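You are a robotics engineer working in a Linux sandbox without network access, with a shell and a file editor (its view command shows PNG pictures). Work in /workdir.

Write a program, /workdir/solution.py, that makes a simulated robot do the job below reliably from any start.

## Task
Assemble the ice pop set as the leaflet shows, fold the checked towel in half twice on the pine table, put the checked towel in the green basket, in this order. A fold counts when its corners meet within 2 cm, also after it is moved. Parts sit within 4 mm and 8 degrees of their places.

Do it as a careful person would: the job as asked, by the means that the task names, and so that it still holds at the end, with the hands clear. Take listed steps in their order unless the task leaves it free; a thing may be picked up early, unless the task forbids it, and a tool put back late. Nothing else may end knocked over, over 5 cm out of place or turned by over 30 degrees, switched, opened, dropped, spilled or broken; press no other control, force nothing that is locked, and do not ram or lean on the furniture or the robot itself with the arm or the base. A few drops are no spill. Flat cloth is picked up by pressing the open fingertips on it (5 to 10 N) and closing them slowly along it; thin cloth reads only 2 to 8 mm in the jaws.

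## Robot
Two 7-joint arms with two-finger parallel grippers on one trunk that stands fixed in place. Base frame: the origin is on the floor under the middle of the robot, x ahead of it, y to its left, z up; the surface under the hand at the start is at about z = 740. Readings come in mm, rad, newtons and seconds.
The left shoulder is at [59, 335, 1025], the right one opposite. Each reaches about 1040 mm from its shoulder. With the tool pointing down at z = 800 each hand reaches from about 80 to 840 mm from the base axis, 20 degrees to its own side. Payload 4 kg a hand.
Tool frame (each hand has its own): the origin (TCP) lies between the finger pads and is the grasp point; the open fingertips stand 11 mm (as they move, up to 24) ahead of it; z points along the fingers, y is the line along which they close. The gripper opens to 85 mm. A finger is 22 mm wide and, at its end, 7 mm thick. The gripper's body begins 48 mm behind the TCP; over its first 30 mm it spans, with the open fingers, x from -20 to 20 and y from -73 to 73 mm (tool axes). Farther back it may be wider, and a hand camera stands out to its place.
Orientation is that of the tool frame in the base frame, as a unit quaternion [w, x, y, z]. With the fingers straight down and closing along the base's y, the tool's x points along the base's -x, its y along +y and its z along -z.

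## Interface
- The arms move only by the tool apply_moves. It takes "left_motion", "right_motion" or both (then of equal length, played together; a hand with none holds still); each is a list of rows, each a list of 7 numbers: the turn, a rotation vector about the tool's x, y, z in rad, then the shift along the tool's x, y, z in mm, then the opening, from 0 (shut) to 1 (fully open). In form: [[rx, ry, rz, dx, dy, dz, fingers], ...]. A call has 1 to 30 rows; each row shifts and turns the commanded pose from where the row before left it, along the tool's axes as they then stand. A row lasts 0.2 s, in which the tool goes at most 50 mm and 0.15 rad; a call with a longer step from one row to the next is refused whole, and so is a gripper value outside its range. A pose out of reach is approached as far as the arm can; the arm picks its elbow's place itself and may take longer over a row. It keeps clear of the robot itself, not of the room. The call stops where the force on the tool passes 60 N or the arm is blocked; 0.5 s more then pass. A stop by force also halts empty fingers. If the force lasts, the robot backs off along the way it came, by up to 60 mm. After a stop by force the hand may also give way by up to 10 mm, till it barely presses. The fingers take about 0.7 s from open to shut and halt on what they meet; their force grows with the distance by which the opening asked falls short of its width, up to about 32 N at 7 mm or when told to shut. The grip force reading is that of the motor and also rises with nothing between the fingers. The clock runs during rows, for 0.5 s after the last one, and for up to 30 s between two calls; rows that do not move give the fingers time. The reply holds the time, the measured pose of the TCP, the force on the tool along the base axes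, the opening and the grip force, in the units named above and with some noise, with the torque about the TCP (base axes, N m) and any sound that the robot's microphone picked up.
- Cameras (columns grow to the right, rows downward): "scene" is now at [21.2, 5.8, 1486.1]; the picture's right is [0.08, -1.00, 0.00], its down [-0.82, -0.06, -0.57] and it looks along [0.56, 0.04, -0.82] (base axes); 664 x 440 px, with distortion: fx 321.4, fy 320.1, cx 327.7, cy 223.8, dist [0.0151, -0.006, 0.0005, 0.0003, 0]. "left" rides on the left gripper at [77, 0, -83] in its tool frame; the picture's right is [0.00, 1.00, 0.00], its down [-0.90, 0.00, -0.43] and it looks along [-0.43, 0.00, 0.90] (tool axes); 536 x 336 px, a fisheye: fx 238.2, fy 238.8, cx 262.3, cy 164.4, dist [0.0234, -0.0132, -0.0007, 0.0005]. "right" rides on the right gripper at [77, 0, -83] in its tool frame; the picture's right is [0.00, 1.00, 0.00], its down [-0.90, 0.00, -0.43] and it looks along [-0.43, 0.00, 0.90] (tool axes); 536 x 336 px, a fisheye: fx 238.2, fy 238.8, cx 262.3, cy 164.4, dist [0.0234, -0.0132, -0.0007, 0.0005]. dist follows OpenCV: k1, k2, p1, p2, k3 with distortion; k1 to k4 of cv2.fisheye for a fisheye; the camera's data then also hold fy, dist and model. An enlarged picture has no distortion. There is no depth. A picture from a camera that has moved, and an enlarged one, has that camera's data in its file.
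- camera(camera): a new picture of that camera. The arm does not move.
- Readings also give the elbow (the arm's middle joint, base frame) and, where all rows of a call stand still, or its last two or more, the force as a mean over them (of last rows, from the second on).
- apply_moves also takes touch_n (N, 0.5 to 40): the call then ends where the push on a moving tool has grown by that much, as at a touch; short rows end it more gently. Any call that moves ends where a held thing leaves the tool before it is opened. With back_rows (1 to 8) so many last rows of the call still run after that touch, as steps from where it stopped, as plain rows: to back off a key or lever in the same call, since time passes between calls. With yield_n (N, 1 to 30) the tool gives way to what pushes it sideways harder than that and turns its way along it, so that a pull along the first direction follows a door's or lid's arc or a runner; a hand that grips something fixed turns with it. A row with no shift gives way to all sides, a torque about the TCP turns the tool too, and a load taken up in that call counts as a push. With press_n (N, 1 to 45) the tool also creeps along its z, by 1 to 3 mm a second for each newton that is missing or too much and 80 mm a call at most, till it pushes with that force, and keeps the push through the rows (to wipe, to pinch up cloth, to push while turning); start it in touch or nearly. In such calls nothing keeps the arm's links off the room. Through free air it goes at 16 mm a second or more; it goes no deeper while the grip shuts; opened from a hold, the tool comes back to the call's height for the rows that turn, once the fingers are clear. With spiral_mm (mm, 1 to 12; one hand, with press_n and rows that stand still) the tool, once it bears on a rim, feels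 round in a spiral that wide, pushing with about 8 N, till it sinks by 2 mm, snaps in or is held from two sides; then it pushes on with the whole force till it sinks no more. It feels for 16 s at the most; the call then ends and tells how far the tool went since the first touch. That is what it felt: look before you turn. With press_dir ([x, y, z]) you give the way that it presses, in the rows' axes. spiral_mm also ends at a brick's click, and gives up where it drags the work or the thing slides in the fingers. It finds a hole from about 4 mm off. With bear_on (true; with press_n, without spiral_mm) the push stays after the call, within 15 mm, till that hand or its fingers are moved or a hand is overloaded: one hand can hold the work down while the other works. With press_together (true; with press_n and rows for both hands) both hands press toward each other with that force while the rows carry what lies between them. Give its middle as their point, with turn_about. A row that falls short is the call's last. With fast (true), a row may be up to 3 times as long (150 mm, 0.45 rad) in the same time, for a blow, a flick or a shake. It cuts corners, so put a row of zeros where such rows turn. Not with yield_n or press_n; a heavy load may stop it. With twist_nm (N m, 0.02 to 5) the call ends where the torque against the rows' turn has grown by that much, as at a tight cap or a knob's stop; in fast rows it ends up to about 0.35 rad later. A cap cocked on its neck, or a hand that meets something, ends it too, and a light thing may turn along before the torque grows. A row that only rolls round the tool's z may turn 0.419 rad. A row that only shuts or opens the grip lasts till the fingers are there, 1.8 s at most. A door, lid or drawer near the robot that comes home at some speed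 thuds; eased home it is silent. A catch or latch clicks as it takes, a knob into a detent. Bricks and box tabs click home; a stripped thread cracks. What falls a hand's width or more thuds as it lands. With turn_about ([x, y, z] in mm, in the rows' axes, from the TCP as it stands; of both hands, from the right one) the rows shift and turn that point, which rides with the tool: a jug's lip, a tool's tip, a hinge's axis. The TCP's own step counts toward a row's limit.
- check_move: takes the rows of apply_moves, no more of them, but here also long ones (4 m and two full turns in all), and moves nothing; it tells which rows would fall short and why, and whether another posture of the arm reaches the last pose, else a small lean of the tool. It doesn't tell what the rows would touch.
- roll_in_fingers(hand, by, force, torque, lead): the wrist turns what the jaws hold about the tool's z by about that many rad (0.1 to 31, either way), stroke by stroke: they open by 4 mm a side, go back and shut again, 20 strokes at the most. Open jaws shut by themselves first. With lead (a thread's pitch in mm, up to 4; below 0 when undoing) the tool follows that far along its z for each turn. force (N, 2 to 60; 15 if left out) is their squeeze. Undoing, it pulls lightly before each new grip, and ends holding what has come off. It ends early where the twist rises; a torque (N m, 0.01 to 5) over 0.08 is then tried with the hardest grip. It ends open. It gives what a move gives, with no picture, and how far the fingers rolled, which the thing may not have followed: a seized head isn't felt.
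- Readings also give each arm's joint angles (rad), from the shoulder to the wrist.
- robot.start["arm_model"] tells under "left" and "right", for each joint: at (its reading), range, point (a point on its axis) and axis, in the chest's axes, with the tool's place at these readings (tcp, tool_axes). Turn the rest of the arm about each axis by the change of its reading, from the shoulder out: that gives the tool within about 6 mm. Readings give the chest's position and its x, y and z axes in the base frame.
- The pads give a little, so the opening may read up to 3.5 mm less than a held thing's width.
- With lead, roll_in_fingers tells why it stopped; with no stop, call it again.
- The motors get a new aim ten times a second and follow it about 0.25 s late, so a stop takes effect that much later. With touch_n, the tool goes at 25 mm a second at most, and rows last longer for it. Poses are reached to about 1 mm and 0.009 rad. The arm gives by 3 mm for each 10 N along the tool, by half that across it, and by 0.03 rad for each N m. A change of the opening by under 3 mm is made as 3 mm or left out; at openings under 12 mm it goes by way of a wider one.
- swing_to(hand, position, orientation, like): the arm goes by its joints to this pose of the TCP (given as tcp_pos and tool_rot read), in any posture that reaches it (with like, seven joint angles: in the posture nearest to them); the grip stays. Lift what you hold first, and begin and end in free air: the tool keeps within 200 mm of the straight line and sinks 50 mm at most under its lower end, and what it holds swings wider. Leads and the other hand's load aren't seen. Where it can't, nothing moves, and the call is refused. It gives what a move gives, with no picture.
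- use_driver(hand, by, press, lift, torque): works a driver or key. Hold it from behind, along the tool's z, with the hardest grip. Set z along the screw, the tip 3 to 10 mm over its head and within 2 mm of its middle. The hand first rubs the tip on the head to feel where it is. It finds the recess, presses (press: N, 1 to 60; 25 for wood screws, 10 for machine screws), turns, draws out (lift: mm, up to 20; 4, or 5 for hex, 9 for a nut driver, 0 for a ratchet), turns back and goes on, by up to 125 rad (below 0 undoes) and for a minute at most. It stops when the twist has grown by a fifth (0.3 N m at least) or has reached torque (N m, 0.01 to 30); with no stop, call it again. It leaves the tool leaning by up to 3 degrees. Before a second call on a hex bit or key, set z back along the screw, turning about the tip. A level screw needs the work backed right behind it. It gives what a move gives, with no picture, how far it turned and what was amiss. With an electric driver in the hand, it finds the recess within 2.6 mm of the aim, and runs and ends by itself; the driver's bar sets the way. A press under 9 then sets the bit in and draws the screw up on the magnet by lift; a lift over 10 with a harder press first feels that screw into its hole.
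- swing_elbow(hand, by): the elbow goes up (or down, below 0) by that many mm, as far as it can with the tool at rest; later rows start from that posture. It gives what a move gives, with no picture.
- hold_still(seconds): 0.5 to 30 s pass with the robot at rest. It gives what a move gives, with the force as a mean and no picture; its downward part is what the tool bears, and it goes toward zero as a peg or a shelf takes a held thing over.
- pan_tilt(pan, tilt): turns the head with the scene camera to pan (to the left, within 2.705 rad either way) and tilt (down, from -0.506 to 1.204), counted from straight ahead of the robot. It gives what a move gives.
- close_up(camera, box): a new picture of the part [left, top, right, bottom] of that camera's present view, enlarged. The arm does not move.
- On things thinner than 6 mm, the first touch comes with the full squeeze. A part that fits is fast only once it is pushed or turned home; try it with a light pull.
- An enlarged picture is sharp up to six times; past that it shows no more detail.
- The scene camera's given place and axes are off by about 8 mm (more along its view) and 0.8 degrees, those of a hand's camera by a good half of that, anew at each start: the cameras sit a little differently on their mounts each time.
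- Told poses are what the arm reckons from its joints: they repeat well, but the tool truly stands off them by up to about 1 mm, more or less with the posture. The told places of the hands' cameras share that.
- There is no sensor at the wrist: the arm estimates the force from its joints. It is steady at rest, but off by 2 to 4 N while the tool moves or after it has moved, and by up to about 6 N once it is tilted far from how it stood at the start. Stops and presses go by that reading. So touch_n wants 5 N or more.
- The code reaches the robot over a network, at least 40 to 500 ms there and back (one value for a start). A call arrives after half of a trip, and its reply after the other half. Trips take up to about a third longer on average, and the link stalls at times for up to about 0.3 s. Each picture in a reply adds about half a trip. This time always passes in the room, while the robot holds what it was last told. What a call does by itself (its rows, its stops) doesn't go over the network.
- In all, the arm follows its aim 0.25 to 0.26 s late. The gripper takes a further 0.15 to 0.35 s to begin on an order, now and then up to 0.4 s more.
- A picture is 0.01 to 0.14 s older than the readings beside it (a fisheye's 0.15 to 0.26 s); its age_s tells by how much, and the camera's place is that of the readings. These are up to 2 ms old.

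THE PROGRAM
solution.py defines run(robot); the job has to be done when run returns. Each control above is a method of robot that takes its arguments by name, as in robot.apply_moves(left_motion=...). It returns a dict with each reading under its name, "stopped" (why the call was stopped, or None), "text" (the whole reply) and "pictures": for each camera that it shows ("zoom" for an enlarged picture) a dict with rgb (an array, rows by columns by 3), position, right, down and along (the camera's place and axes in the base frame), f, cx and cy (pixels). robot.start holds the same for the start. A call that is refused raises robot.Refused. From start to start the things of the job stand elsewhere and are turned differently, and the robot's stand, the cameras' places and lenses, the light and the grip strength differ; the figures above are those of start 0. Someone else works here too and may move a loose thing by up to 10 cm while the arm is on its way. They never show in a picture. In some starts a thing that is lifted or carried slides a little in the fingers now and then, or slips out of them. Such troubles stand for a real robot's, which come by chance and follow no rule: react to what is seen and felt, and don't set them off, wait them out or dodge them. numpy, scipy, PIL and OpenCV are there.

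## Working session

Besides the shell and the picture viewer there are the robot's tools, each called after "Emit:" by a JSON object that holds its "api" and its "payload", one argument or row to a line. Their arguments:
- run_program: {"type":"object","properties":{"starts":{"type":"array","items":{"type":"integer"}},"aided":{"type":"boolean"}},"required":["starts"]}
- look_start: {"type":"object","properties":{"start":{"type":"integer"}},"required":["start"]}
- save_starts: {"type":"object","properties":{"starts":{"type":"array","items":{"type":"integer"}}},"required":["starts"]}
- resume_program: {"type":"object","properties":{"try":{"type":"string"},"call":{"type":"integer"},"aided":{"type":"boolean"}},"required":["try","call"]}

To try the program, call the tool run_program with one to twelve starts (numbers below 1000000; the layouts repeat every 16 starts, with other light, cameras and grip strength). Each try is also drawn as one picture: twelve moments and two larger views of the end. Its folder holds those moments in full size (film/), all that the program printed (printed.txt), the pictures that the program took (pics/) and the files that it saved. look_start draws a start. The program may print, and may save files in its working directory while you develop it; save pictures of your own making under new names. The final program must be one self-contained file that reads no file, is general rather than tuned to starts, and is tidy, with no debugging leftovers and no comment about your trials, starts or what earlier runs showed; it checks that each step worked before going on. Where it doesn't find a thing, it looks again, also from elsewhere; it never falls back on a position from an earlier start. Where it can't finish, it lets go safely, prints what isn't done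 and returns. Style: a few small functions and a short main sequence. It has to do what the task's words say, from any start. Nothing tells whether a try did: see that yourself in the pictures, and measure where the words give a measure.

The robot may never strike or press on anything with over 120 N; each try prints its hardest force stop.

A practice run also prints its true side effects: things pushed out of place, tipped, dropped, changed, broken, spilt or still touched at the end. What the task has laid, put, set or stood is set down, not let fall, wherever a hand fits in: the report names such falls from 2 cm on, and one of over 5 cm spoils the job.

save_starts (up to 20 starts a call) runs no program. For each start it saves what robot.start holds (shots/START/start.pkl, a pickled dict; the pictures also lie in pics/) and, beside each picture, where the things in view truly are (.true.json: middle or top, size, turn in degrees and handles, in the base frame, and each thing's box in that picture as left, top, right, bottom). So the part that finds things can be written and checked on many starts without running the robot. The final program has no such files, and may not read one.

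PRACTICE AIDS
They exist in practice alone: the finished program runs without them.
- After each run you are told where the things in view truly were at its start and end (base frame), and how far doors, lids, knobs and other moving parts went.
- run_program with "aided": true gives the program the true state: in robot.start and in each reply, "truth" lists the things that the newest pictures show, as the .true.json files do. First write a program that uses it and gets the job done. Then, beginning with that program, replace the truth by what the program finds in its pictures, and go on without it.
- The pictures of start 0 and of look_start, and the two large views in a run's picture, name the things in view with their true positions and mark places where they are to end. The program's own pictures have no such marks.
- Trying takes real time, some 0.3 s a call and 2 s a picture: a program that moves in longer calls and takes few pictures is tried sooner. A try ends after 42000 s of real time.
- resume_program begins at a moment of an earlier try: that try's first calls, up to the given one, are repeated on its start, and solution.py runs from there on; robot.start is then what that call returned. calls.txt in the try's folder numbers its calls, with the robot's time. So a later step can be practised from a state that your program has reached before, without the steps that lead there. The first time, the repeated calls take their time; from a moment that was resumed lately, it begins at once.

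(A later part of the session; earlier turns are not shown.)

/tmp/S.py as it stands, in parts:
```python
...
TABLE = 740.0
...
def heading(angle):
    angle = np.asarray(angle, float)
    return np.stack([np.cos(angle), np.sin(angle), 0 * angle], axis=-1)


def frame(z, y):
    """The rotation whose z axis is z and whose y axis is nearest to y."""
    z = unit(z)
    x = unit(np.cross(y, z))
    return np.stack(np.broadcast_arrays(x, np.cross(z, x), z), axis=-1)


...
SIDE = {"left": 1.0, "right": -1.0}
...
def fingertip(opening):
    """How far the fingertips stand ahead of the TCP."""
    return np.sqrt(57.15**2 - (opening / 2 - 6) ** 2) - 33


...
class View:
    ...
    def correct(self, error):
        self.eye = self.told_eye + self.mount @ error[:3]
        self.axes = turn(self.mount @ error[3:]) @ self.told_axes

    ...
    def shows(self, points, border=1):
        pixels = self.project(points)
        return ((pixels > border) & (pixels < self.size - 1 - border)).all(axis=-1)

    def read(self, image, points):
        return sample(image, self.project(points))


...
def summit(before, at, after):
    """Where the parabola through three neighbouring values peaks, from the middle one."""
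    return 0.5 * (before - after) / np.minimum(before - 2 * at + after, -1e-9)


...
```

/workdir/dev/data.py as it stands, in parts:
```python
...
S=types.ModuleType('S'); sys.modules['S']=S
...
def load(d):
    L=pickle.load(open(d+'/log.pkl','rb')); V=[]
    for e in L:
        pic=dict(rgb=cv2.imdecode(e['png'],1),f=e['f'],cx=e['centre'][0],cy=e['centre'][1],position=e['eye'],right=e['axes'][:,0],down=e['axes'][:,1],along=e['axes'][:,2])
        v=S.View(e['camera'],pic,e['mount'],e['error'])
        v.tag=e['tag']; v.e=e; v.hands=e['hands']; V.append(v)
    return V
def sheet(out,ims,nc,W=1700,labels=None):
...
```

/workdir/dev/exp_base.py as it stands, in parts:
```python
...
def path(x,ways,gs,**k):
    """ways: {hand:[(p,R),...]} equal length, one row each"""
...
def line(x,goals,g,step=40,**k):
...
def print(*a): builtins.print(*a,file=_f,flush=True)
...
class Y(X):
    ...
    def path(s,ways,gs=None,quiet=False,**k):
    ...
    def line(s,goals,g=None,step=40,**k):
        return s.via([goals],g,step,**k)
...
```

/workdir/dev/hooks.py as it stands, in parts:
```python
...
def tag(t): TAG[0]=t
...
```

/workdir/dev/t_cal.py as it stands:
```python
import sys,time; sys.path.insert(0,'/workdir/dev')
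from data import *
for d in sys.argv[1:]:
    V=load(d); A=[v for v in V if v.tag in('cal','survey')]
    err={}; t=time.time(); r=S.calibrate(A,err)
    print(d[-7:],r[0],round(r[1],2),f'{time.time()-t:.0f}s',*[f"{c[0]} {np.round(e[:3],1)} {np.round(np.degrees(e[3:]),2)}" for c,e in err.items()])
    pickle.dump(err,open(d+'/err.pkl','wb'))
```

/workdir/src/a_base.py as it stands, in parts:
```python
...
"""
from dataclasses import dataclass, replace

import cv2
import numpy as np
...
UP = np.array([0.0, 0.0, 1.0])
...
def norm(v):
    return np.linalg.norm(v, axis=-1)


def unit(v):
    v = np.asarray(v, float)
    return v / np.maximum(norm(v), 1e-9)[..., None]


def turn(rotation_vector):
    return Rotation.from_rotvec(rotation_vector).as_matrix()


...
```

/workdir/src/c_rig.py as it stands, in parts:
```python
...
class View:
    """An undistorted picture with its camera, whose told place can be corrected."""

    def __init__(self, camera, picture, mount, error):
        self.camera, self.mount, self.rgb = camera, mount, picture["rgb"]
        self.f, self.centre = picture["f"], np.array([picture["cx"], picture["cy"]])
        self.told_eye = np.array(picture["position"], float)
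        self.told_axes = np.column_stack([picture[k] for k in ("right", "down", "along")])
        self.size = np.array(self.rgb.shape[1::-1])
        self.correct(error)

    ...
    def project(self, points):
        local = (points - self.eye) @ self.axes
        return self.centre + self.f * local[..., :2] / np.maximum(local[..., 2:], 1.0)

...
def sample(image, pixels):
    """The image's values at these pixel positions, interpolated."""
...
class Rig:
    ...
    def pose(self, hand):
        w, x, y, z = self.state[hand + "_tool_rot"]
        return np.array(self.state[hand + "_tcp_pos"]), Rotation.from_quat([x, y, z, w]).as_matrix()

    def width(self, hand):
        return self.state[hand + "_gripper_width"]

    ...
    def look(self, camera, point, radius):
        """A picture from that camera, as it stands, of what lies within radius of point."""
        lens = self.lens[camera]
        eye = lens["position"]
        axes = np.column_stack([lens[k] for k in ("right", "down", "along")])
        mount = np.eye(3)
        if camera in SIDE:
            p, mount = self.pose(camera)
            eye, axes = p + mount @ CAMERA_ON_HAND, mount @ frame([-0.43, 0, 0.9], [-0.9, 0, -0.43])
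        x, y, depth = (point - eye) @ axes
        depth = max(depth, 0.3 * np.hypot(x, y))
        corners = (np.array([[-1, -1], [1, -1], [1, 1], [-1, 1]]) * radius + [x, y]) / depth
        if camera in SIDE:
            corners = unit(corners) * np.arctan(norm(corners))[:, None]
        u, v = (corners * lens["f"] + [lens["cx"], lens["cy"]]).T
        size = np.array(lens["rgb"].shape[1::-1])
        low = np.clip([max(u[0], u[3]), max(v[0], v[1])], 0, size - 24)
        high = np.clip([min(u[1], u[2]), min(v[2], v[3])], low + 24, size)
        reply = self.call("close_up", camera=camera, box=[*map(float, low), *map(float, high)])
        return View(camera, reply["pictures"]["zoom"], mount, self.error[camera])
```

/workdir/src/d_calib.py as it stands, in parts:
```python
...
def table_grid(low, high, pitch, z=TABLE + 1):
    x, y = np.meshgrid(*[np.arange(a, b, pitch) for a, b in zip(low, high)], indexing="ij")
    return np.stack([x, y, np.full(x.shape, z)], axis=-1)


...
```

View /workdir/pics/a.png

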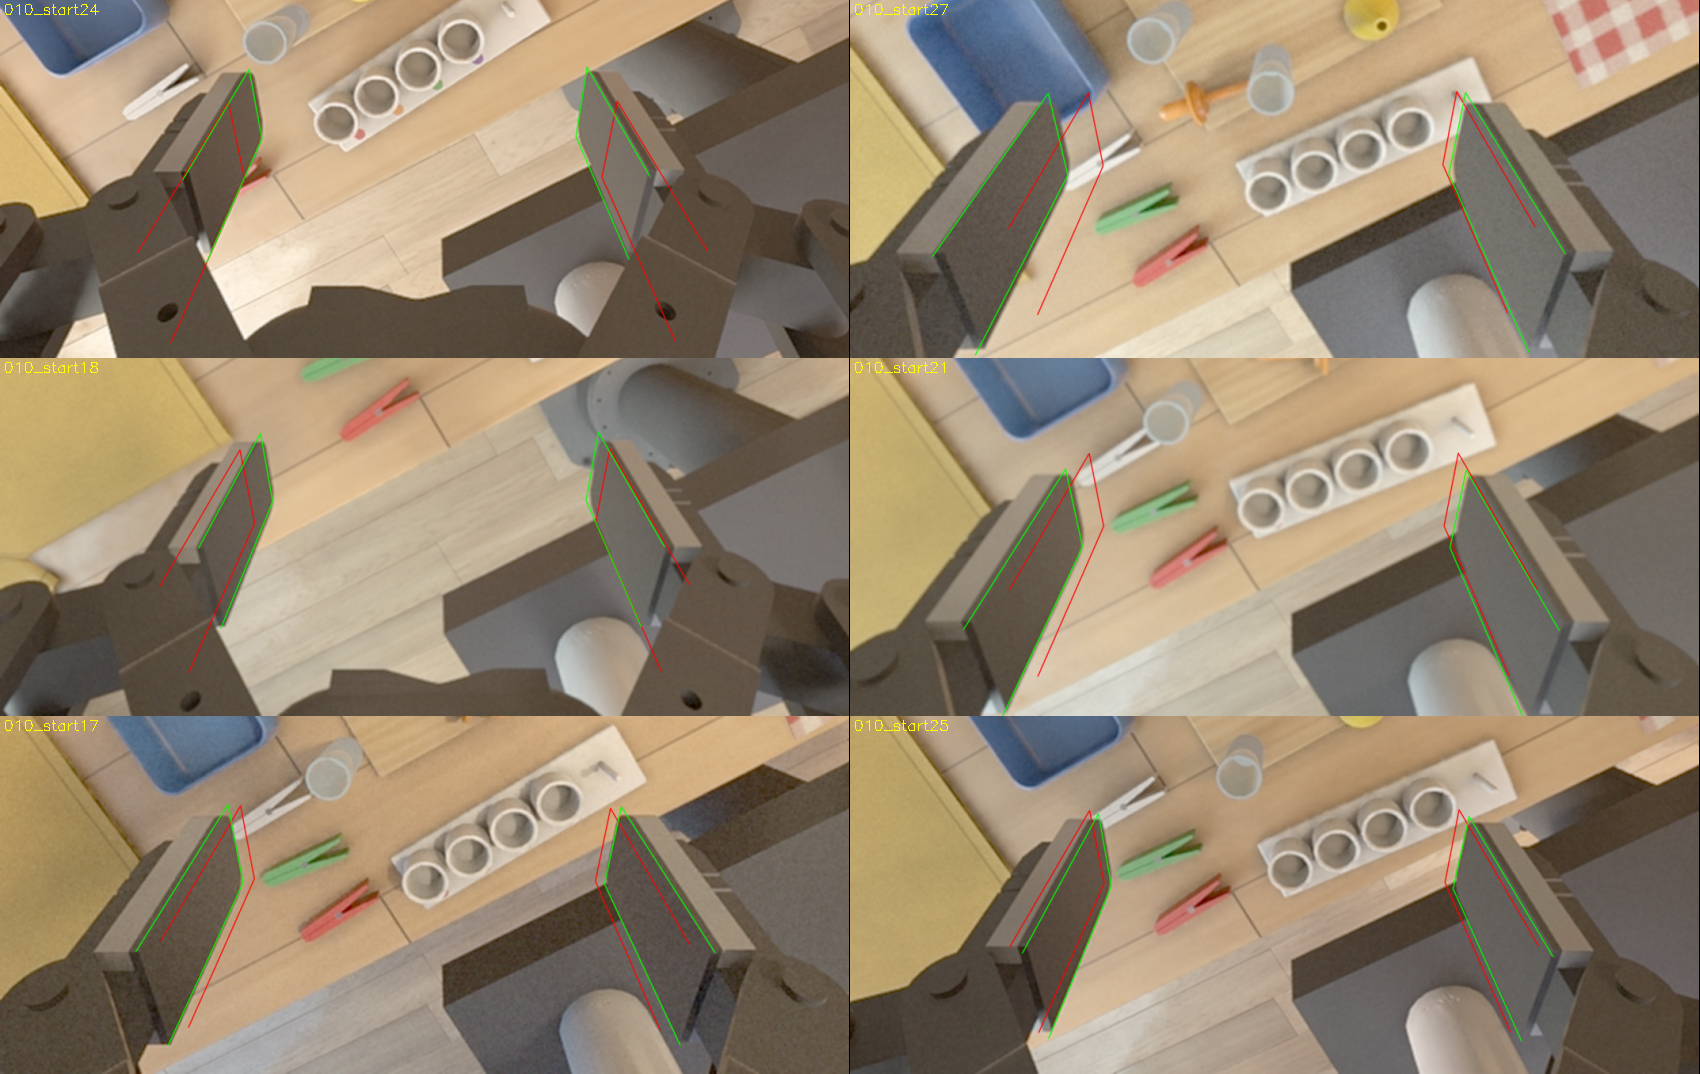

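```bash
cd /workdir
cat >> dev/data.py <<'E'
import json
def truth(layout):
    T={}
    for c in ['scene','left','right']:
        for t in json.load(open(f'/workdir/shots/{layout%16}/pics/000_{c}.true.json'))['things']:
            T[(t['name'],tuple(t.get('centre',t.get('top',[0]))))]=t
    return list(T.values())
def kind(name):
    for k in ('mold','funnel','rack'):
        if k in name: return k
    if 'stick' in name: return name.split()[0]
def loadc(d):
    V=load(d)
    if os.path.exists(d+'/err.pkl'):
        err=pickle.load(open(d+'/err.pkl','rb'))
        for v in V: v.correct(err[v.camera])
    return V
def start_of(d): return int(d.rstrip('/').split('start')[1])
E
cat > /tmp/t.py <<'E'
import sys,time; sys.path.insert(0,'/workdir/dev')
from data import *
import matplotlib; matplotlib.use('Agg'); import matplotlib.pyplot as plt
fig,ax=plt.subplots(1,2,figsize=(17,9))
col=dict(mold='c',funnel='y',rack='k',red='r',orange='orange',green='g',purple='m')
for d in sorted(glob.glob('runs/009*')+glob.glob('runs/010*')):
    V=loadc(d); T=[t for t in truth(start_of(d)) if kind(t['name'])]
    g=S.table_grid((300,100),(720,520),12)
    ref={}
    def uv(c): c=np.log(c.astype(float)+4); return np.stack([c[...,0]-c[...,1],c[...,2]-c[...,1]],-1)
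    for cam in('left','right','scene'):
        m=[np.median(uv(v.read(v.rgb,g)[v.shows(g)]),0) for v in V if v.camera==cam and v.tag=='survey']
        ref[cam]=np.median(m,0)
        if cam=='left': print(d[-7:],np.round(m,2).tolist(),end=' ')
        else: print(cam[0],np.round(m[0],2),end=' ')
    print()
    for v in V:
        if v.tag=='cal': continue
        im=cv2.blur(v.rgb,(3,3))
        if v.tag=='survey':
            q=uv(v.read(im,g[::3,::3])[v.shows(g[::3,::3])])
            for a,o in zip(ax,(0,ref[v.camera])): a.plot(*(q-o).T,',',color='gray')
        for t in T:
            c=np.array(t['centre']); k=kind(t['name'])
            if k=='rack':
                y=np.radians(t['yaw']); c=c+S.heading(y)*105+np.cross(S.UP,S.heading(y))*20; c[2]=748
            if v.tag!='survey' and not (v.tag.endswith(t['name']) and np.allclose(v.e['point'],t['centre'],atol=3)): continue
            if v.shows(c):
                q=uv(v.read(im,c[None]))[0]
                for a,o in zip(ax,(0,ref[v.camera])): a.plot(*(q-o),'x' if v.camera=='right' else '.',color=col[k],ms=4)
for a in ax: a.grid()
plt.tight_layout(); plt.savefig('pics/a.png',dpi=95)
E
python3 /tmp/t.py
```

```text
Traceback (most recent call last):
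  File "/tmp/t.py", line 3, in <module>
    import matplotlib; matplotlib.use('Agg'); import matplotlib.pyplot as plt
    ^^^^^^^^^^^^^^^^^
ModuleNotFoundError: No module named 'matplotlib'
```

View /workdir/pics/a.png

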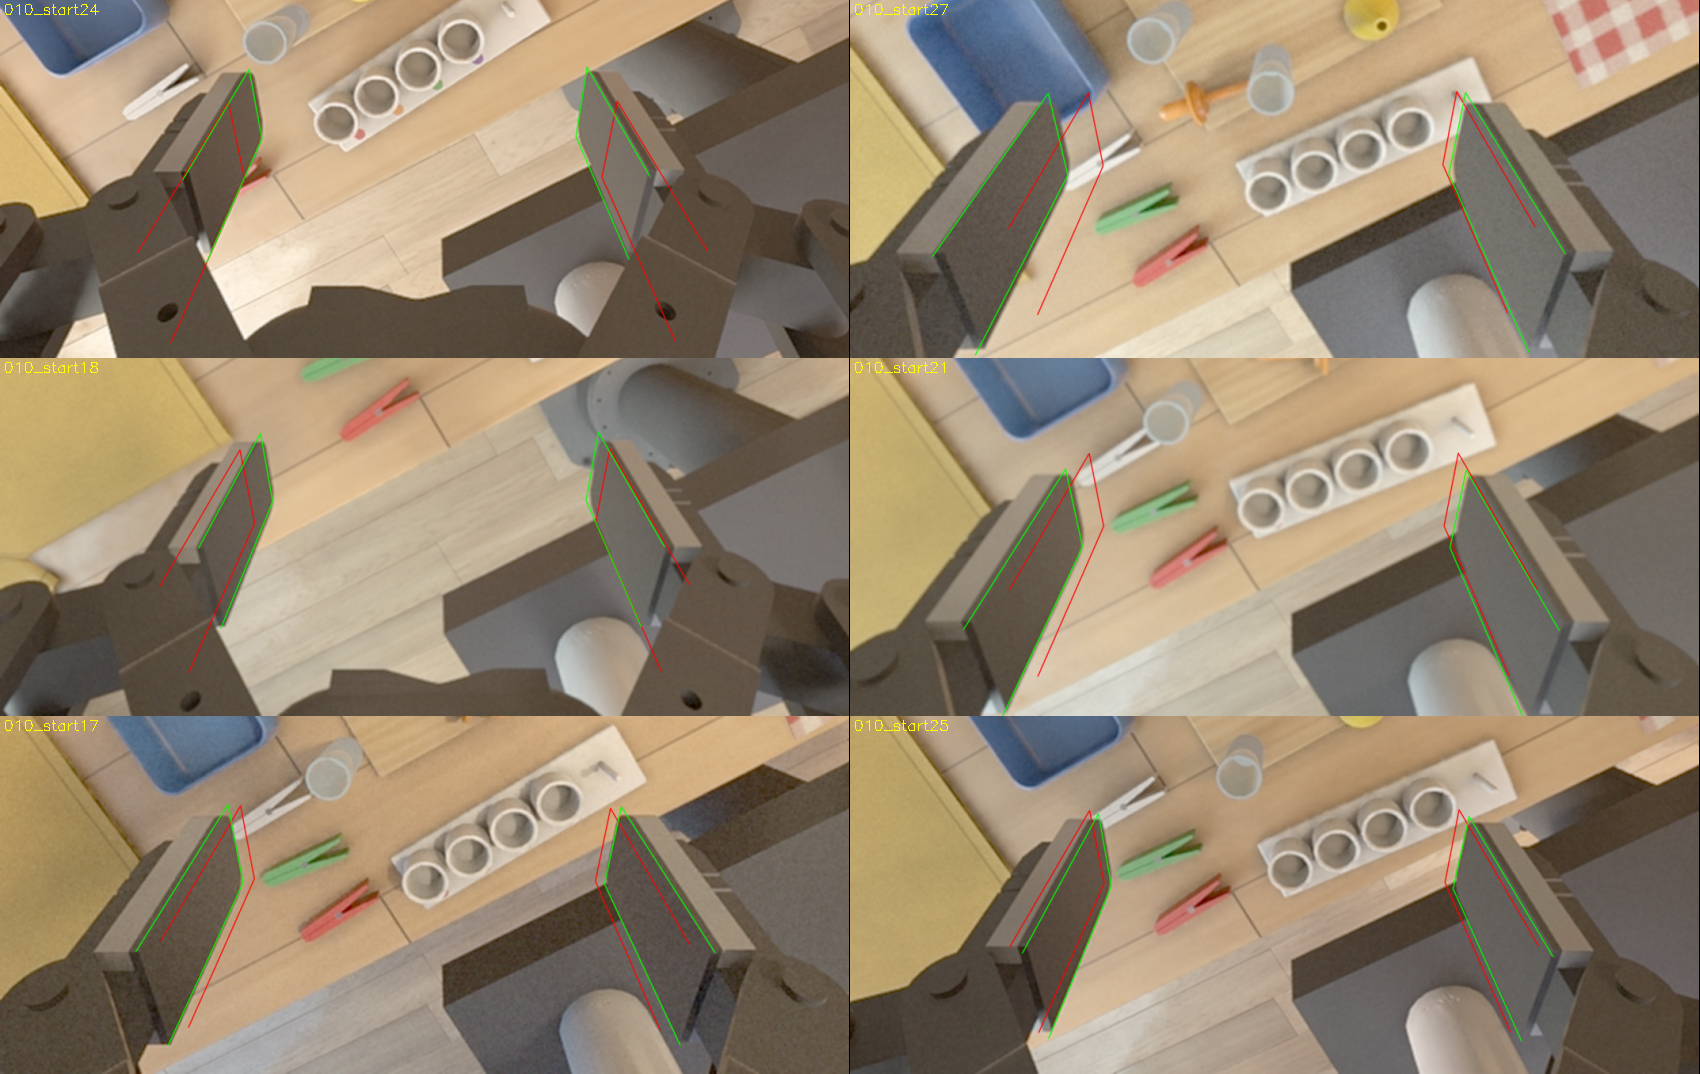

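```bash
cd /workdir; cat >> dev/data.py <<'E'
class Plot:
    def __init__(s,x0,x1,y0,y1,W=600,H=600,step=.5):
        s.b=(x0,x1,y0,y1); s.im=np.full((H,W,3),255,np.uint8)
        for x in np.arange(np.ceil(x0/step)*step,x1,step): cv2.line(s.im,s.px(x,y0),s.px(x,y1),(215,)*3); cv2.putText(s.im,f'{x:g}',s.px(x,y0),0,.4,(0,0,0))
        for y in np.arange(np.ceil(y0/step)*step,y1,step): cv2.line(s.im,s.px(x0,y),s.px(x1,y),(215,)*3); cv2.putText(s.im,f'{y:g}',s.px(x0,y),0,.4,(0,0,0))
    def px(s,x,y):
        x0,x1,y0,y1=s.b;H,W=s.im.shape[:2]; return int((x-x0)/(x1-x0)*W),int(H-1-(y-y0)/(y1-y0)*H)
    def dot(s,q,c,r=2,fill=-1):
        for x,y in np.reshape(q,(-1,2)): cv2.circle(s.im,s.px(x,y),r,c,fill)
E
python3 - <<'E'
s=open('/tmp/t.py').read()
s=s.replace("import matplotlib; matplotlib.use('Agg'); import matplotlib.pyplot as plt\nfig,ax=plt.subplots(1,2,figsize=(17,9))","ax=[Plot(-1,2,-2,1.2,700,700),Plot(-1.4,1.6,-1.4,1.8,700,700)]")
s=s.replace("dict(mold='c',funnel='y',rack='k',red='r',orange='orange',green='g',purple='m')","dict(mold=(0,180,220),funnel=(200,200,0),rack=(0,0,0),red=(255,0,0),orange=(255,130,0),green=(0,160,0),purple=(160,0,200))")
s=s.replace("a.plot(*(q-o).T,',',color='gray')","a.dot(q-o,(150,150,150),0)").replace("a.plot(*(q-o),'x' if v.camera=='right' else '.',color=col[k],ms=4)","a.dot(q-o,col[k],2,1 if v.camera=='right' else -1)")
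s=s[:s.index('for a in ax: a.grid')]+"sheet('a.png',[a.im for a in ax],2,1400)"
open('/tmp/t.py','w').write(s)
E
python3 /tmp/t.py
```

```text
_start0 [[0.38, -0.54], [0.37, -0.53], [0.37, -0.51], [0.36, -0.4], [0.38, -0.53]] r [ 0.25 -0.25] s [ 0.36 -0.56] 
_start7 [[0.32, -0.48], [0.31, -0.49], [0.31, -0.45], [0.26, -0.35], [0.31, -0.47]] r [ 0.17 -0.16] s [ 0.35 -0.49] 
start16 [[0.34, -0.53], [0.34, -0.54], [0.33, -0.5], [0.3, -0.39], [0.33, -0.51]] r [ 0.31 -0.32] s [ 0.29 -0.49] 
start17 [[0.36, -0.56], [0.35, -0.54], [0.36, -0.56], [0.36, -0.52], [0.36, -0.55]] r [ 0.3  -0.41] s [ 0.33 -0.57] 
start18 [[0.31, -0.48], [0.31, -0.49], [0.3, -0.48], [0.25, -0.35], [0.3, -0.48]] r [ 0.13 -0.21] s [ 0.27 -0.48] 
start20 [[0.36, -0.51], [0.35, -0.49], [0.36, -0.51], [0.37, -0.51], [0.36, -0.52]] r [ 0.26 -0.3 ] s [ 0.33 -0.5 ] 
start21 [[0.32, -0.55], [0.32, -0.54], [0.32, -0.54], [0.3, -0.47], [0.32, -0.54]] r [ 0.27 -0.35] s [ 0.31 -0.54] 
start23 [[0.37, -0.54], [0.36, -0.52], [0.36, -0.51], [0.34, -0.44], [0.37, -0.52]] r [ 0.29 -0.33] s [ 0.34 -0.54] 
start24 [[0.38, -0.57], [0.38, -0.56], [0.37, -0.53], [0.34, -0.43], [0.37, -0.54]] r [ 0.17 -0.22] s [ 0.29 -0.51] 
start25 [[0.35, -0.54], [0.35, -0.53], [0.35, -0.52], [0.31, -0.41], [0.35, -0.53]] r [ 0.24 -0.26] s [ 0.35 -0.56] 
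start27 [[0.31, -0.5], [0.3, -0.49], [0.3, -0.48], [0.26, -0.38], [0.3, -0.49]] r [ 0.14 -0.18] s [ 0.34 -0.5 ] 
start28 [[0.37, -0.59], [0.36, -0.58], [0.36, -0.57], [0.34, -0.49], [0.37, -0.58]] r [ 0.31 -0.36] s [ 0.36 -0.57] 
start29 [[0.34, -0.56], [0.34, -0.56], [0.34, -0.55], [0.31, -0.43], [0.35, -0.56]] r [ 0.27 -0.32] s [ 0.32 -0.54] 
start30 [[0.33, -0.54], [0.32, -0.52], [0.32, -0.52], [0.3, -0.47], [0.32, -0.52]] r [ 0.26 -0.33] s [ 0.28 -0.51] 
```

View /workdir/pics/a.png

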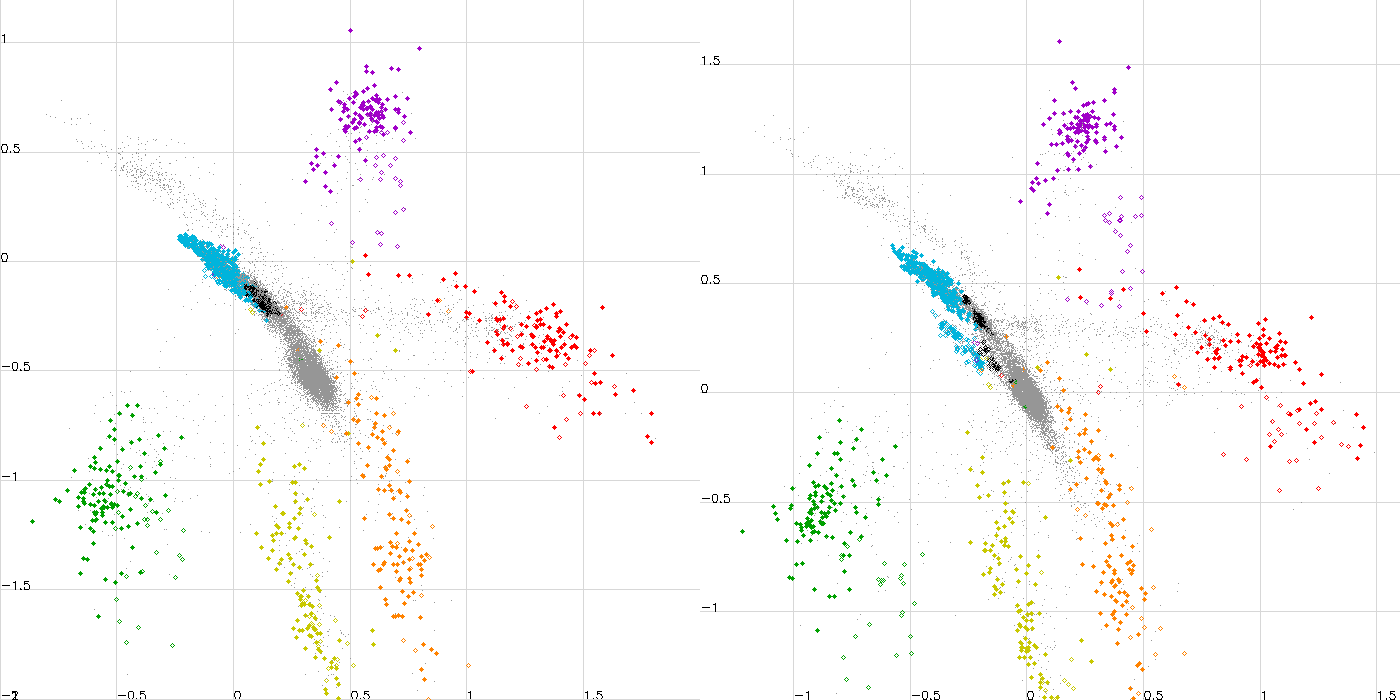

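```bash
cd /workdir; cat > src/e_shapes.py <<'E'


# ---------------------------------------------------------------- shapes and colours

RING = heading(np.arange(32) * np.pi / 16)


def box(x, y, z):
    return np.array([[a, b, c] for a in x for b in y for c in z], float)


def lathe(*rings, at=(0, 0, 0)):
    """A convex piece given by its rings (radius, height) round the z axis."""
    return np.concatenate([RING * r + UP * h + at for r, h in rings])


SOCKETS = np.array([[x, -5.0, 0.0] for x in (-96.0, -50.0, -4.0, 42.0)])
PIN = np.array([92.0, -5.0, 0.0])
STICKS = ("red", "orange", "green", "purple")
STICK = [lathe((2, -44.5), (4, -41), (4, 6)), lathe((14, 6), (14, 10)), lathe((20, 10), (20, 14)),
         lathe((7, 14), (7, 38), (5, 42.5), (1.5, 44.5))]
SHAPES = {
    "rack": [box((-120, 120), (-32, 32), (0, 8)), lathe((3, 8), (3, 51), at=PIN),
             *[lathe((21, 8), (21, 36), at=socket) for socket in SOCKETS]],
    "mold": [lathe((15.5, -40), (16.5, 40))],
    "funnel": [lathe((22, -26), (22, -18), (6, 4)), lathe((6, 4), (5, 26))],
    **{colour: STICK for colour in STICKS},
}


def gripper(opening):
    """The hand as boxes in the tool frame: ranges of x, y and z."""
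    tip, y = fingertip(opening), opening / 2
    finger = [[(-11, 11), (y, y + 7), (tip - 38, tip)],
              [(-11, 11), (y + 7, y + 13.5), (tip - 40, tip - 6.5)],
              [(-19.5, 19.5), (min(y, 22), y + 31.5), (tip - 60, tip - 39)],
              [(-19.5, 19.5), (0, 74), (-100, tip - 60 - 0.25 * (85 - opening))]]
    mirrored = [[x, (-y[1], -y[0]), z] for x, y, z in finger]
    body = [[(-20, 20), (-38, 38), (-85, -47)], [(-40, 40), (-40, 40), (-200, -80)],
            [(-56, -30), (-18, 18), (-120, -81)], [(35, 108), (-20, 20), (-135, -72)],
            [(35, 78), (-46, 46), (-170, -135)], [(-48, 48), (-48, 48), (-360, -200)]]
    return np.array(finger + mirrored + body, float)


def ramp(value, zero, one):
    return np.clip((value - zero) / (one - zero), 0, 1)


def likeness(rgb, kind):
    """How much each pixel has the colour of that kind of thing, from 0 to 1."""
    r, g, b = cv2.split(cv2.log(cv2.GaussianBlur(rgb.astype(np.float32), (0, 0), 0.8) + 4))
    u, v = r - g, b - g
    tests = {
        "red": lambda: [ramp(u + 0.45 * v, 0.3, 0.75), ramp(u - 1.5 * v, 0.1, 0.6)],
        "towel": lambda: [ramp(u + 0.8 * v, 0.12, 0.55), ramp(u - 1.5 * v, 0.1, 0.6)],
        "orange": lambda: [ramp(u - 0.3 * v, 0.55, 0.9), ramp(u + 0.15 * v, 0.25, 0.42),
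                           ramp(u + 0.8 * v, 0.4, 0.15)],
        "green": lambda: [ramp(-u - 0.45 * v, 0.1, 0.7)],
        "basket": lambda: [ramp(-u - 0.45 * v, 0.1, 0.4)],
        "purple": lambda: [ramp(u + v, 0.15, 0.75), ramp(v, -0.05, 0.3)],
        "funnel": lambda: [ramp(-v - 1.3 * u, 0.25, 0.7), ramp(u, -0.15, 0.05)],
        "mold": lambda: [ramp(v - u, -0.65, 0.0), ramp(v - u, 0.8, 0.45), ramp(abs(u + v + 0.08), 0.4, 0.2),
                         ramp(g, 3.7, 4.1)],
        "rack": lambda: [ramp(v - u, -0.72, -0.4), ramp(v - u, 0.1, -0.1), ramp(abs(u + v + 0.08), 0.4, 0.2),
                         ramp(g, 3.9, 4.3)],
    }
    return np.min(tests[kind](), axis=0)


@dataclass(eq=False)
class Thing:
    """A thing of a known shape at a pose, and the share of its outline that the pictures showed."""
    kind: str
    p: np.ndarray
    R: np.ndarray
    seen: float = 0.0

    @property
    def axis(self):
        return self.R[:, 2]

    def at(self, local):
        return self.p + np.asarray(local) @ self.R.T

    def pieces(self):
        return [self.at(piece) for piece in SHAPES[self.kind]]


def outline(view, thing, others):
    """Points on the thing's outline in the view that nothing hides, and their outward normals."""
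    def hull_of(piece):
        pixels = np.clip(view.project(piece), -5000, 5000).astype(np.float32)
        corners = cv2.convexHull(pixels, returnPoints=False)[:, 0]
        return piece[corners], pixels[corners]

    def paint(pixels, margin):
        corners = np.int32(pixels * 16)
        cv2.fillConvexPoly(covered, corners, 1, shift=4)
        if margin:
            cv2.polylines(covered, [corners], True, 1, margin, shift=4)

    covered = np.zeros(view.rgb.shape[:2], np.uint8)
    scale = view.f / max((thing.p - view.eye) @ view.axes[:, 2], 30)
    points, normals = [], []
    for piece in thing.pieces():
        corners, pixels = hull_of(piece)
        paint(pixels, 0)
        sides = np.roll(pixels, -1, axis=0) - pixels
        ends = np.concatenate([[0], np.cumsum(norm(sides))])
        along = np.arange(0.01, ends[-1], max(2.5 * scale, 2))
        k = np.searchsorted(ends, along) - 1
        share = (along - ends[k]) / (ends[k + 1] - ends[k])
        points.append(corners[k] + share[:, None] * (np.roll(corners, -1, axis=0) - corners)[k])
        normals.append(unit(sides[k])[:, ::-1] * [1, -1])
    points, normals = np.concatenate(points), np.concatenate(normals)
    hiding = [piece for other in others for piece in other.pieces()
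              if norm(piece.mean(axis=0) - view.eye) < norm(thing.p - view.eye) + 10]
    for piece in hiding + view.hands:
        if ((piece - view.eye) @ view.axes[:, 2]).min() > 5:
            paint(hull_of(piece)[1], int(2 * scale) + 1)
    free = view.shows(points, 3) & (sample(covered, view.project(points) + 1.8 * normals) == 0)
    return points[free], normals[free], scale


def edges(view, thing, others, reach):
    """The outline's points, how far the colour's edge lies outside each and how clear it is."""
    points, normals, scale = outline(view, thing, others)
    step = max(reach * scale / 8, 0.6)
    across = view.project(points)[:, None] + np.arange(-11, 12)[:, None] * step * normals[:, None]
    sums = np.cumsum(sample(view.likeness(thing.kind), across), axis=1)
    drop = (2 * sums[:, 3:-3] - sums[:, :-6] - sums[:, 6:]) / 3
    offsets = (np.arange(17) - 7.5) * step / scale
    best = np.argmax((drop * np.exp(-0.5 * (offsets / max(reach, 1.5 / scale)) ** 2))[:, 1:-1], axis=1) + 1
    before, at, after = (drop[np.arange(len(best)), best + k] for k in (-1, 0, 1))
    offset = offsets[best] + np.clip(summit(before, at, after), -0.5, 0.5) * step / scale
    return points, normals @ view.axes[:, :2].T, offset, ramp(at, 0.06, 0.3), scale


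def fit(thing, views, others=(), reaches=(7, 5, 3.5, 2.5, 2, 1.5, 1.5)):
    """The thing moved so that its outline lies on the edges of its colour in all the views."""
    free = np.array([1, 1, 0, 0, 0, 1] if thing.kind == "rack" else [1, 1, 1, 1, 1, 0])
    for reach in reaches:
        stiffness, pull, support = np.diag([1, 1, 1, 400, 400, 400]) * 0.3, np.zeros(6), []
        for view in views:
            points, normals, offset, clear, scale = edges(view, thing, others, reach)
            rays = unit(points - view.eye)
            slant = rays @ view.axes[:, 2]
            normals = normals - view.axes[:, 2] * (np.sum(normals * rays, axis=1) / slant)[:, None]
            local = normals @ thing.R
            moves = np.hstack([local, np.cross((points - thing.p) @ thing.R, local)]) * free
            weight = clear / (1 + (offset / (0.5 * reach)) ** 2) ** 2
            stiffness += moves.T * weight @ moves
            pull += moves.T @ (weight * offset)
            support.append([np.sum(clear * (abs(offset) < 0.6 + 0.8 / scale)), len(points)])
        change = np.linalg.solve(stiffness, pull)
        hits, counts = np.transpose(support)
        thing = Thing(thing.kind, thing.at(change[:3]), thing.R @ turn(change[3:]), hits.sum() / (counts.sum() + 10))
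    return thing
E
python3 - <<'E'
s=open('/workdir/src/c_rig.py').read()
s=s.replace('''    def __init__(self, camera, picture, mount, error):
        self.camera, self.mount, self.rgb = camera, mount, picture["rgb"]
''','''    def __init__(self, camera, picture, mount, error, hands):
        self.camera, self.mount, self.rgb = camera, mount, picture["rgb"]
        self.hands = [p + box(*part) @ R.T for p, R, opening in hands for part in gripper(opening)[:9]]
        self.likeness = cache(partial(likeness, self.rgb))
''')
s=s.replace('''        return View(camera, reply["pictures"]["zoom"], mount, self.error[camera])''','''        hands = [(*self.pose(hand), self.width(hand)) for hand in SIDE]
        return View(camera, reply["pictures"]["zoom"], mount, self.error[camera], hands)''')
open('/workdir/src/c_rig.py','w').write(s)
s=open('/workdir/src/a_base.py').read()
s=s.replace("from dataclasses import dataclass, replace\n","from dataclasses import dataclass, replace\nfrom functools import cache, partial\n")
open('/workdir/src/a_base.py','w').write(s)
s=open('/workdir/dev/data.py').read()
s=s.replace("e['mount'],e['error'])","e['mount'],e['error'],list(e['hands'].values()))").replace("; v.hands=e['hands']","")
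s+='''
def overlay(v,things,others=(),z=1):
    im=cv2.resize(v.rgb,None,fx=z,fy=z,interpolation=cv2.INTER_CUBIC)
    for t in things:
        P,N,sc=S.outline(v,t,others)
        for q in v.project(P): cv2.circle(im,tuple(np.int32(((q+.5)*z-.5)*16)),12,(0,255,255),-1,cv2.LINE_AA,4)
    return im
'''
open('/workdir/dev/data.py','w').write(s)
E
cat > /tmp/t.py <<'E'
import sys,time; sys.path.insert(0,'/workdir/dev')
from data import *
V=loadc('runs/010_start29')
v=[v for v in V if v.tag=='survey'][1]
w=[v for v in V if v.tag=='survey' and v.camera=='scene'][0]
ks=['red','orange','green','purple','funnel','mold','rack']
sheet('a.png',[v.rgb]+[v.likeness(k) for k in ks]+[w.rgb[:,100:541]]+[w.likeness(k)[:,100:541] for k in ks],4,1400,labels=(['rgb']+ks)*2)
E
python3 /tmp/t.py
```

```text
(no output)
```

View /workdir/pics/a.png

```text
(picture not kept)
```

```bash
cd /workdir; python3 - <<'E'
s=open('/workdir/src/e_shapes.py').read()
s=s.replace('"green": lambda: [ramp(-u - 0.45 * v, 0.1, 0.7)],','"green": lambda: [ramp(-u - 0.3 * v, 0.0, 0.55), ramp(u, 0.2, -0.2), ramp(u + v, -0.35, -0.7)],')
s=s.replace('"funnel": lambda: [ramp(-v - 1.3 * u, 0.25, 0.7), ramp(u, -0.15, 0.05)],','"funnel": lambda: [ramp(-v - 1.3 * u, 0.25, 0.7), ramp(u, -0.15, 0.05), ramp(u + 0.15 * v, 0.38, 0.22)],')
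s=s.replace('ramp(u - 0.3 * v, 0.55, 0.9)','ramp(u - 0.3 * v, 0.6, 0.92)')
open('/workdir/src/e_shapes.py','w').write(s)
E
cat > src/f_find.py <<'E'


# ---------------------------------------------------------------- finding the parts

AREA = np.array([[190.0, -200.0, TABLE + 2], [900.0, 680.0, TABLE + 120]])
VOXEL = 4.0


def votes(views, kind, points):
    """The mean likeness of the points over the views that show them."""
    shown = [view.shows(points) for view in views]
    total = sum(view.read(view.likeness(kind), points) * s for view, s in zip(views, shown))
    return total / np.maximum(sum(shown), 2.5)


def template(kind):
    """Points inside a part and points in a shell around it."""
    rings = np.concatenate([piece[::len(RING)] for piece in SHAPES[kind]])
    cells = np.moveaxis(np.mgrid[-30:31:3, -30:31:3, -54:55:3], 0, -1).astype(float)
    inside = np.hypot(cells[..., 0], cells[..., 1]) <= np.interp(cells[..., 2], rings[:, 2], rings[:, 0], -1, -1)
    depth = ndimage.distance_transform_edt(~inside)
    return [cells[mask][::mask.sum() // 150] for mask in (inside, (depth > 2) & (depth < 3.2))]


def directions(count):
    k = np.arange(count) + 0.5
    z = 1 - 2 * k / count
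    return heading(2.39996 * k) * np.sqrt(1 - z * z)[:, None] + UP * z[:, None]


def upright_frame(axis):
    return frame(axis, [0.6, 0.8, 0.01])


def guesses(volume, kind, count):
    """The poses at which the part's template best matches the strongest blobs of the volume."""
    inside, shell = template(kind)
    middle = inside.mean(axis=0) * UP

    def match(p, R):
        def mean(points):
            cells = (p[:, None] + (points - middle) @ R.transpose(0, 2, 1) - AREA[0]) / VOXEL
            return ndimage.map_coordinates(volume, np.moveaxis(cells, -1, 0), order=1).mean(axis=1)
        return mean(inside) - mean(shell)

    blobs = ndimage.gaussian_filter(volume, 2.2, mode="constant") - ndimage.gaussian_filter(volume, (7, 7, 2.2))
    peaks = np.argwhere((blobs == ndimage.maximum_filter(blobs, 7)) & (blobs > 0.03))
    axes, steps, found = directions(150), np.concatenate([[[0, 0, 0]], np.eye(3), -np.eye(3)]), []
    for peak in peaks[np.argsort(-blobs[tuple(peaks.T)])[:count]]:
        p, tried = AREA[0] + peak * VOXEL, axes
        for stride in (8, 8, 5, 5, 3, 2):
            R = upright_frame(tried)
            R = R[np.argmax(match(p[None], R))]
            scores = match(p + steps * stride @ R.T, R[None])
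            p, tried = p + R @ steps[np.argmax(scores)] * stride, unit(R[:, 2] + steps * 0.03 * stride)
        found.append((scores.max(), Thing(kind, p - R @ middle, R)))
    return [thing for _, thing in sorted(found, key=lambda pair: -pair[0])]


def end_for_end(thing):
    middle = template(thing.kind)[0].mean(axis=0) * UP
    return Thing(thing.kind, thing.at(2 * middle), thing.R * [1, -1, -1])


def find_parts(views, kind, wanted, others):
    """Up to that many parts of one kind, apart from those among the others."""
    cells = np.moveaxis(np.mgrid[tuple(slice(a, b, VOXEL) for a, b in AREA.T)], 0, -1).astype(np.float32)
    volume = ramp(votes(views, kind, cells), 0.3, 1.0) ** 2
    found = []
    for guess in guesses(volume, kind, 3 * wanted + 7):
        known = [thing for thing in [*others, *found] if thing.kind == kind]
        if any(norm(guess.p - thing.p) < 25 for thing in known):
            continue
        part = fit(guess, views, [*others, *found])
        if kind != "mold" and part.seen < 0.6:
            part = max(part, fit(end_for_end(guess), views, others), key=lambda thing: thing.seen)
        if part.seen > 0.3 and all(norm(part.p - thing.p) > 25 for thing in known):
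            found.append(part)
        if sum(thing.seen > 0.55 for thing in found) >= wanted:
            break
    return sorted(found, key=lambda thing: -thing.seen)[:wanted]


def find_rack(views):
    """The rack, or None. Its coloured dots tell its ends apart."""
    grid = table_grid(AREA[0][:2], AREA[1][:2], VOXEL, TABLE + 8)
    white = votes(views, "rack", grid).astype(np.float32)
    cells = np.moveaxis(np.mgrid[-36:37, -36:37, :1], 0, -1)[:, :, 0] * VOXEL
    angles, scores = np.arange(0, np.pi, 0.05), []
    for angle in angles:
        beyond = (abs(cells @ turn(UP * angle))[..., :2] - [120, 32]).max(axis=-1)
        inside, around = beyond < 0, (beyond > 2) & (beyond < 18)
        scores.append(cv2.filter2D(white, -1, inside / inside.sum() - around / around.sum()))
    k, i, j = np.unravel_index(np.argmax(scores), np.shape(scores))
    racks = [fit(Thing("rack", grid[i, j] - 8 * UP, turn(UP * (angles[k] + half))), views) for half in (0, np.pi)]

    def dots(rack):
        return sum(votes(views, colour, rack.at([socket + DOT]))[0] for colour, socket in zip(STICKS, SOCKETS))

    rack = max(racks, key=dots)
    return rack if dots(rack) > 0.5 and rack.seen > 0.3 else None
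E
sed -i 's/^PIN = np.array.*/&\nDOT = np.array([0.0, -27.0, 8.0])/; s/x, -5.0, 0.0/x, 5.0, 0.0/; s/92.0, -5.0/92.0, 5.0/' src/e_shapes.py
cat > dev/t_find.py <<'E'
import sys,time; sys.path.insert(0,'/workdir/dev')
from data import *
for d in sys.argv[1:]:
    V=loadc(d); A=[v for v in V if v.tag=='survey' and v.camera!='right']; T=[t for t in truth(start_of(d)) if kind(t['name'])]
    t0=time.time(); rack=S.find_rack(A); F=[rack] if rack else []
    for k in (*S.STICKS,'funnel','mold'): F+=S.find_parts(A,k,4 if k=='mold' else 1,F)
    out=[]
    for t in T:
        k=kind(t['name']); c=[f for f in F if f.kind==k]
        if not c: out.append(k+' NONE'); continue
        f=min(c,key=lambda f:np.linalg.norm(f.p-t['centre'])); e=f.p-t['centre']+(25.5*S.UP if k=='rack' else 0)
        a=(np.degrees(np.arctan2(f.R[1,0],f.R[0,0]))-t['yaw']+180)%360-180 if k=='rack' else np.degrees(np.arccos(f.axis[2]))-t['tilt']
        out.append(f"{k[:2]} {e[0]:.0f},{e[1]:.0f},{e[2]:.0f} a{a:.0f} s{f.seen*100:.0f}")
    print(d[-2:],f'{time.time()-t0:.0f}s',' | '.join(out),flush=True)
    pickle.dump([(f.kind,f.p,f.R,f.seen) for f in F],open(d+'/found.pkl','wb'))
E
python3 dev/t_find.py runs/010_start2[0-9]
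```

```text
20 5s ra -0,1,0 a0 s92 | mo -0,0,3 a0 s91 | re -1,0,1 a1 s75 | mo 0,0,1 a1 s92 | or -1,1,-0 a2 s73 | mo -1,0,4 a178 s89 | gr -1,2,1 a2 s84 | mo 0,1,2 a1 s90 | pu -1,1,-0 a3 s80 | fu -1,0,-1 a1 s89
21 5s ra -1,1,0 a0 s88 | mo -1,0,4 a179 s82 | re -0,1,0 a1 s92 | mo -0,0,3 a179 s87 | or 0,-0,0 a1 s83 | mo -0,-0,4 a180 s80 | gr 0,-0,-0 a0 s94 | mo -0,-0,3 a179 s88 | pu -1,0,-0 a-1 s89 | fu 2,4,3 a-9 s63
23 5s ra -1,1,0 a0 s85 | mo 0,1,3 a180 s92 | re 0,1,-1 a-0 s93 | mo -0,1,4 a179 s75 | orange NONE | mo 0,1,3 a179 s91 | gr 1,2,-1 a1 s92 | mo -0,1,4 a180 s94 | pu -0,1,-2 a2 s91 | fu -0,1,-1 a1 s91
24 5s ra -1,1,0 a-1 s86 | mo 0,0,2 a179 s89 | re 1,-1,-0 a-0 s89 | mo -0,-0,1 a0 s84 | orange NONE | mo 0,-1,-0 a3 s97 | gr -1,-0,-1 a1 s91 | mo -0,-1,-1 a0 s95 | pu -0,1,-1 a2 s91 | fu -2,-10,-4 a30 s69
25 5s ra -0,1,0 a-0 s80 | mo -1,-0,4 a179 s86 | re -1,1,0 a2 s92 | mo -1,1,3 a179 s83 | or 14,7,-10 a-56 s33 | mo 1,0,6 a179 s85 | gr -0,1,1 a0 s95 | mo -0,-0,5 a178 s90 | pu -0,-0,1 a1 s95 | fu 8,-1,-1 a23 s61
27 5s ra -2,-0,0 a-0 s90 | mo -1,-0,5 a179 s86 | re -1,1,-1 a1 s95 | mo -1,-0,5 a179 s91 | orange NONE | mo -1,0,4 a179 s91 | gr -2,1,1 a-0 s89 | mo -1,0,5 a179 s96 | pu -2,0,-1 a1 s87 | fu -3,-7,1 a15 s72
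28 5s ra 1,1,0 a-0 s68 | mo 1,-1,2 a1 s85 | re 1,-1,24 a178 s72 | mo 2,-1,2 a0 s82 | or 1,-2,-1 a-0 s88 | mo 1,-1,4 a179 s87 | gr 1,-2,-1 a2 s76 | mo 1,-1,0 a0 s87 | pu -0,-1,23 a178 s75 | fu 4,6,-37 a142 s57
29 6s ra -0,1,0 a0 s89 | mo 1,-0,3 a178 s88 | re 1,1,-1 a2 s86 | mo 0,1,5 a179 s84 | or -0,1,-2 a5 s83 | mo 183,-107,-32 a53 s40 | gr 0,-1,0 a-1 s93 | mo 1,-0,-1 a-1 s96 | pu -0,-0,24 a179 s76 | fu 1,-1,-1 a2 s72
```

```bash
cd /workdir; cat > dev/t_prof.py <<'E'
import sys,time; sys.path.insert(0,'/workdir/dev')
from data import *
def rect(v,t,W=26,H=48,z=8):
    side=S.unit(np.cross(t.axis,t.p-v.eye))
    h,r=np.meshgrid(np.arange(-H,H,1/z),np.arange(W,-W,-1/z))
    im=v.read(v.rgb,t.p+h[...,None]*t.axis+r[...,None]*side).copy()
    im=(255*(im/255.)**.75).astype(np.uint8)
    for k in range(-45,46,5):
        for j in range(-25,26,5): cv2.circle(im,((k+H)*z,(W-j)*z),2 if k%10==0 and j%10==0 else 1,(0,0,0) if k or j else (255,255,255),-1)
    P,N,sc=S.outline(v,t,[])
    R=S.unit(P-v.eye); n=np.cross(side,t.axis); Q=v.eye+R*(((t.p-v.eye)@n)/(R@n))[:,None]-t.p
    for q in Q: cv2.circle(im,(int((q@t.axis+H)*z),int((W-q@side)*z)),1,(0,255,255),-1)
    return im, np.degrees(np.arccos(S.unit(t.p-v.eye)@t.axis))
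ims=[];lab=[]
for d,k,cam,near in eval(sys.argv[1]):
    d='runs/010_start%d'%d; V=loadc(d); F=[S.Thing(*f) for f in pickle.load(open(d+'/found.pkl','rb'))]
    t=min([f for f in F if f.kind==k],key=lambda f:np.linalg.norm(f.p[:2]-near))
    W=[v for v in V if v.tag.startswith('fine') and np.linalg.norm(v.e['point']-t.p)<12]
    t=S.fit(t,W,[f for f in F if f is not t],(3,2,2,1.5,1,1,1))
    im,a=rect([v for v in W if v.camera==cam][0],t); ims.append(im); lab.append(f'{k} {cam} {a:.0f} {np.round(t.p,1)} {t.seen:.2f}')
sheet('a.png',ims,2,1536,lab)
E
python3 dev/t_prof.py "[(23,'red','left',0),(21,'purple','left',0),(24,'mold','left',(602,210)),(29,'mold','scene',(415,76)),(20,'funnel','right',0),(23,'funnel','right',0)]"
```

```text
(no output)
```

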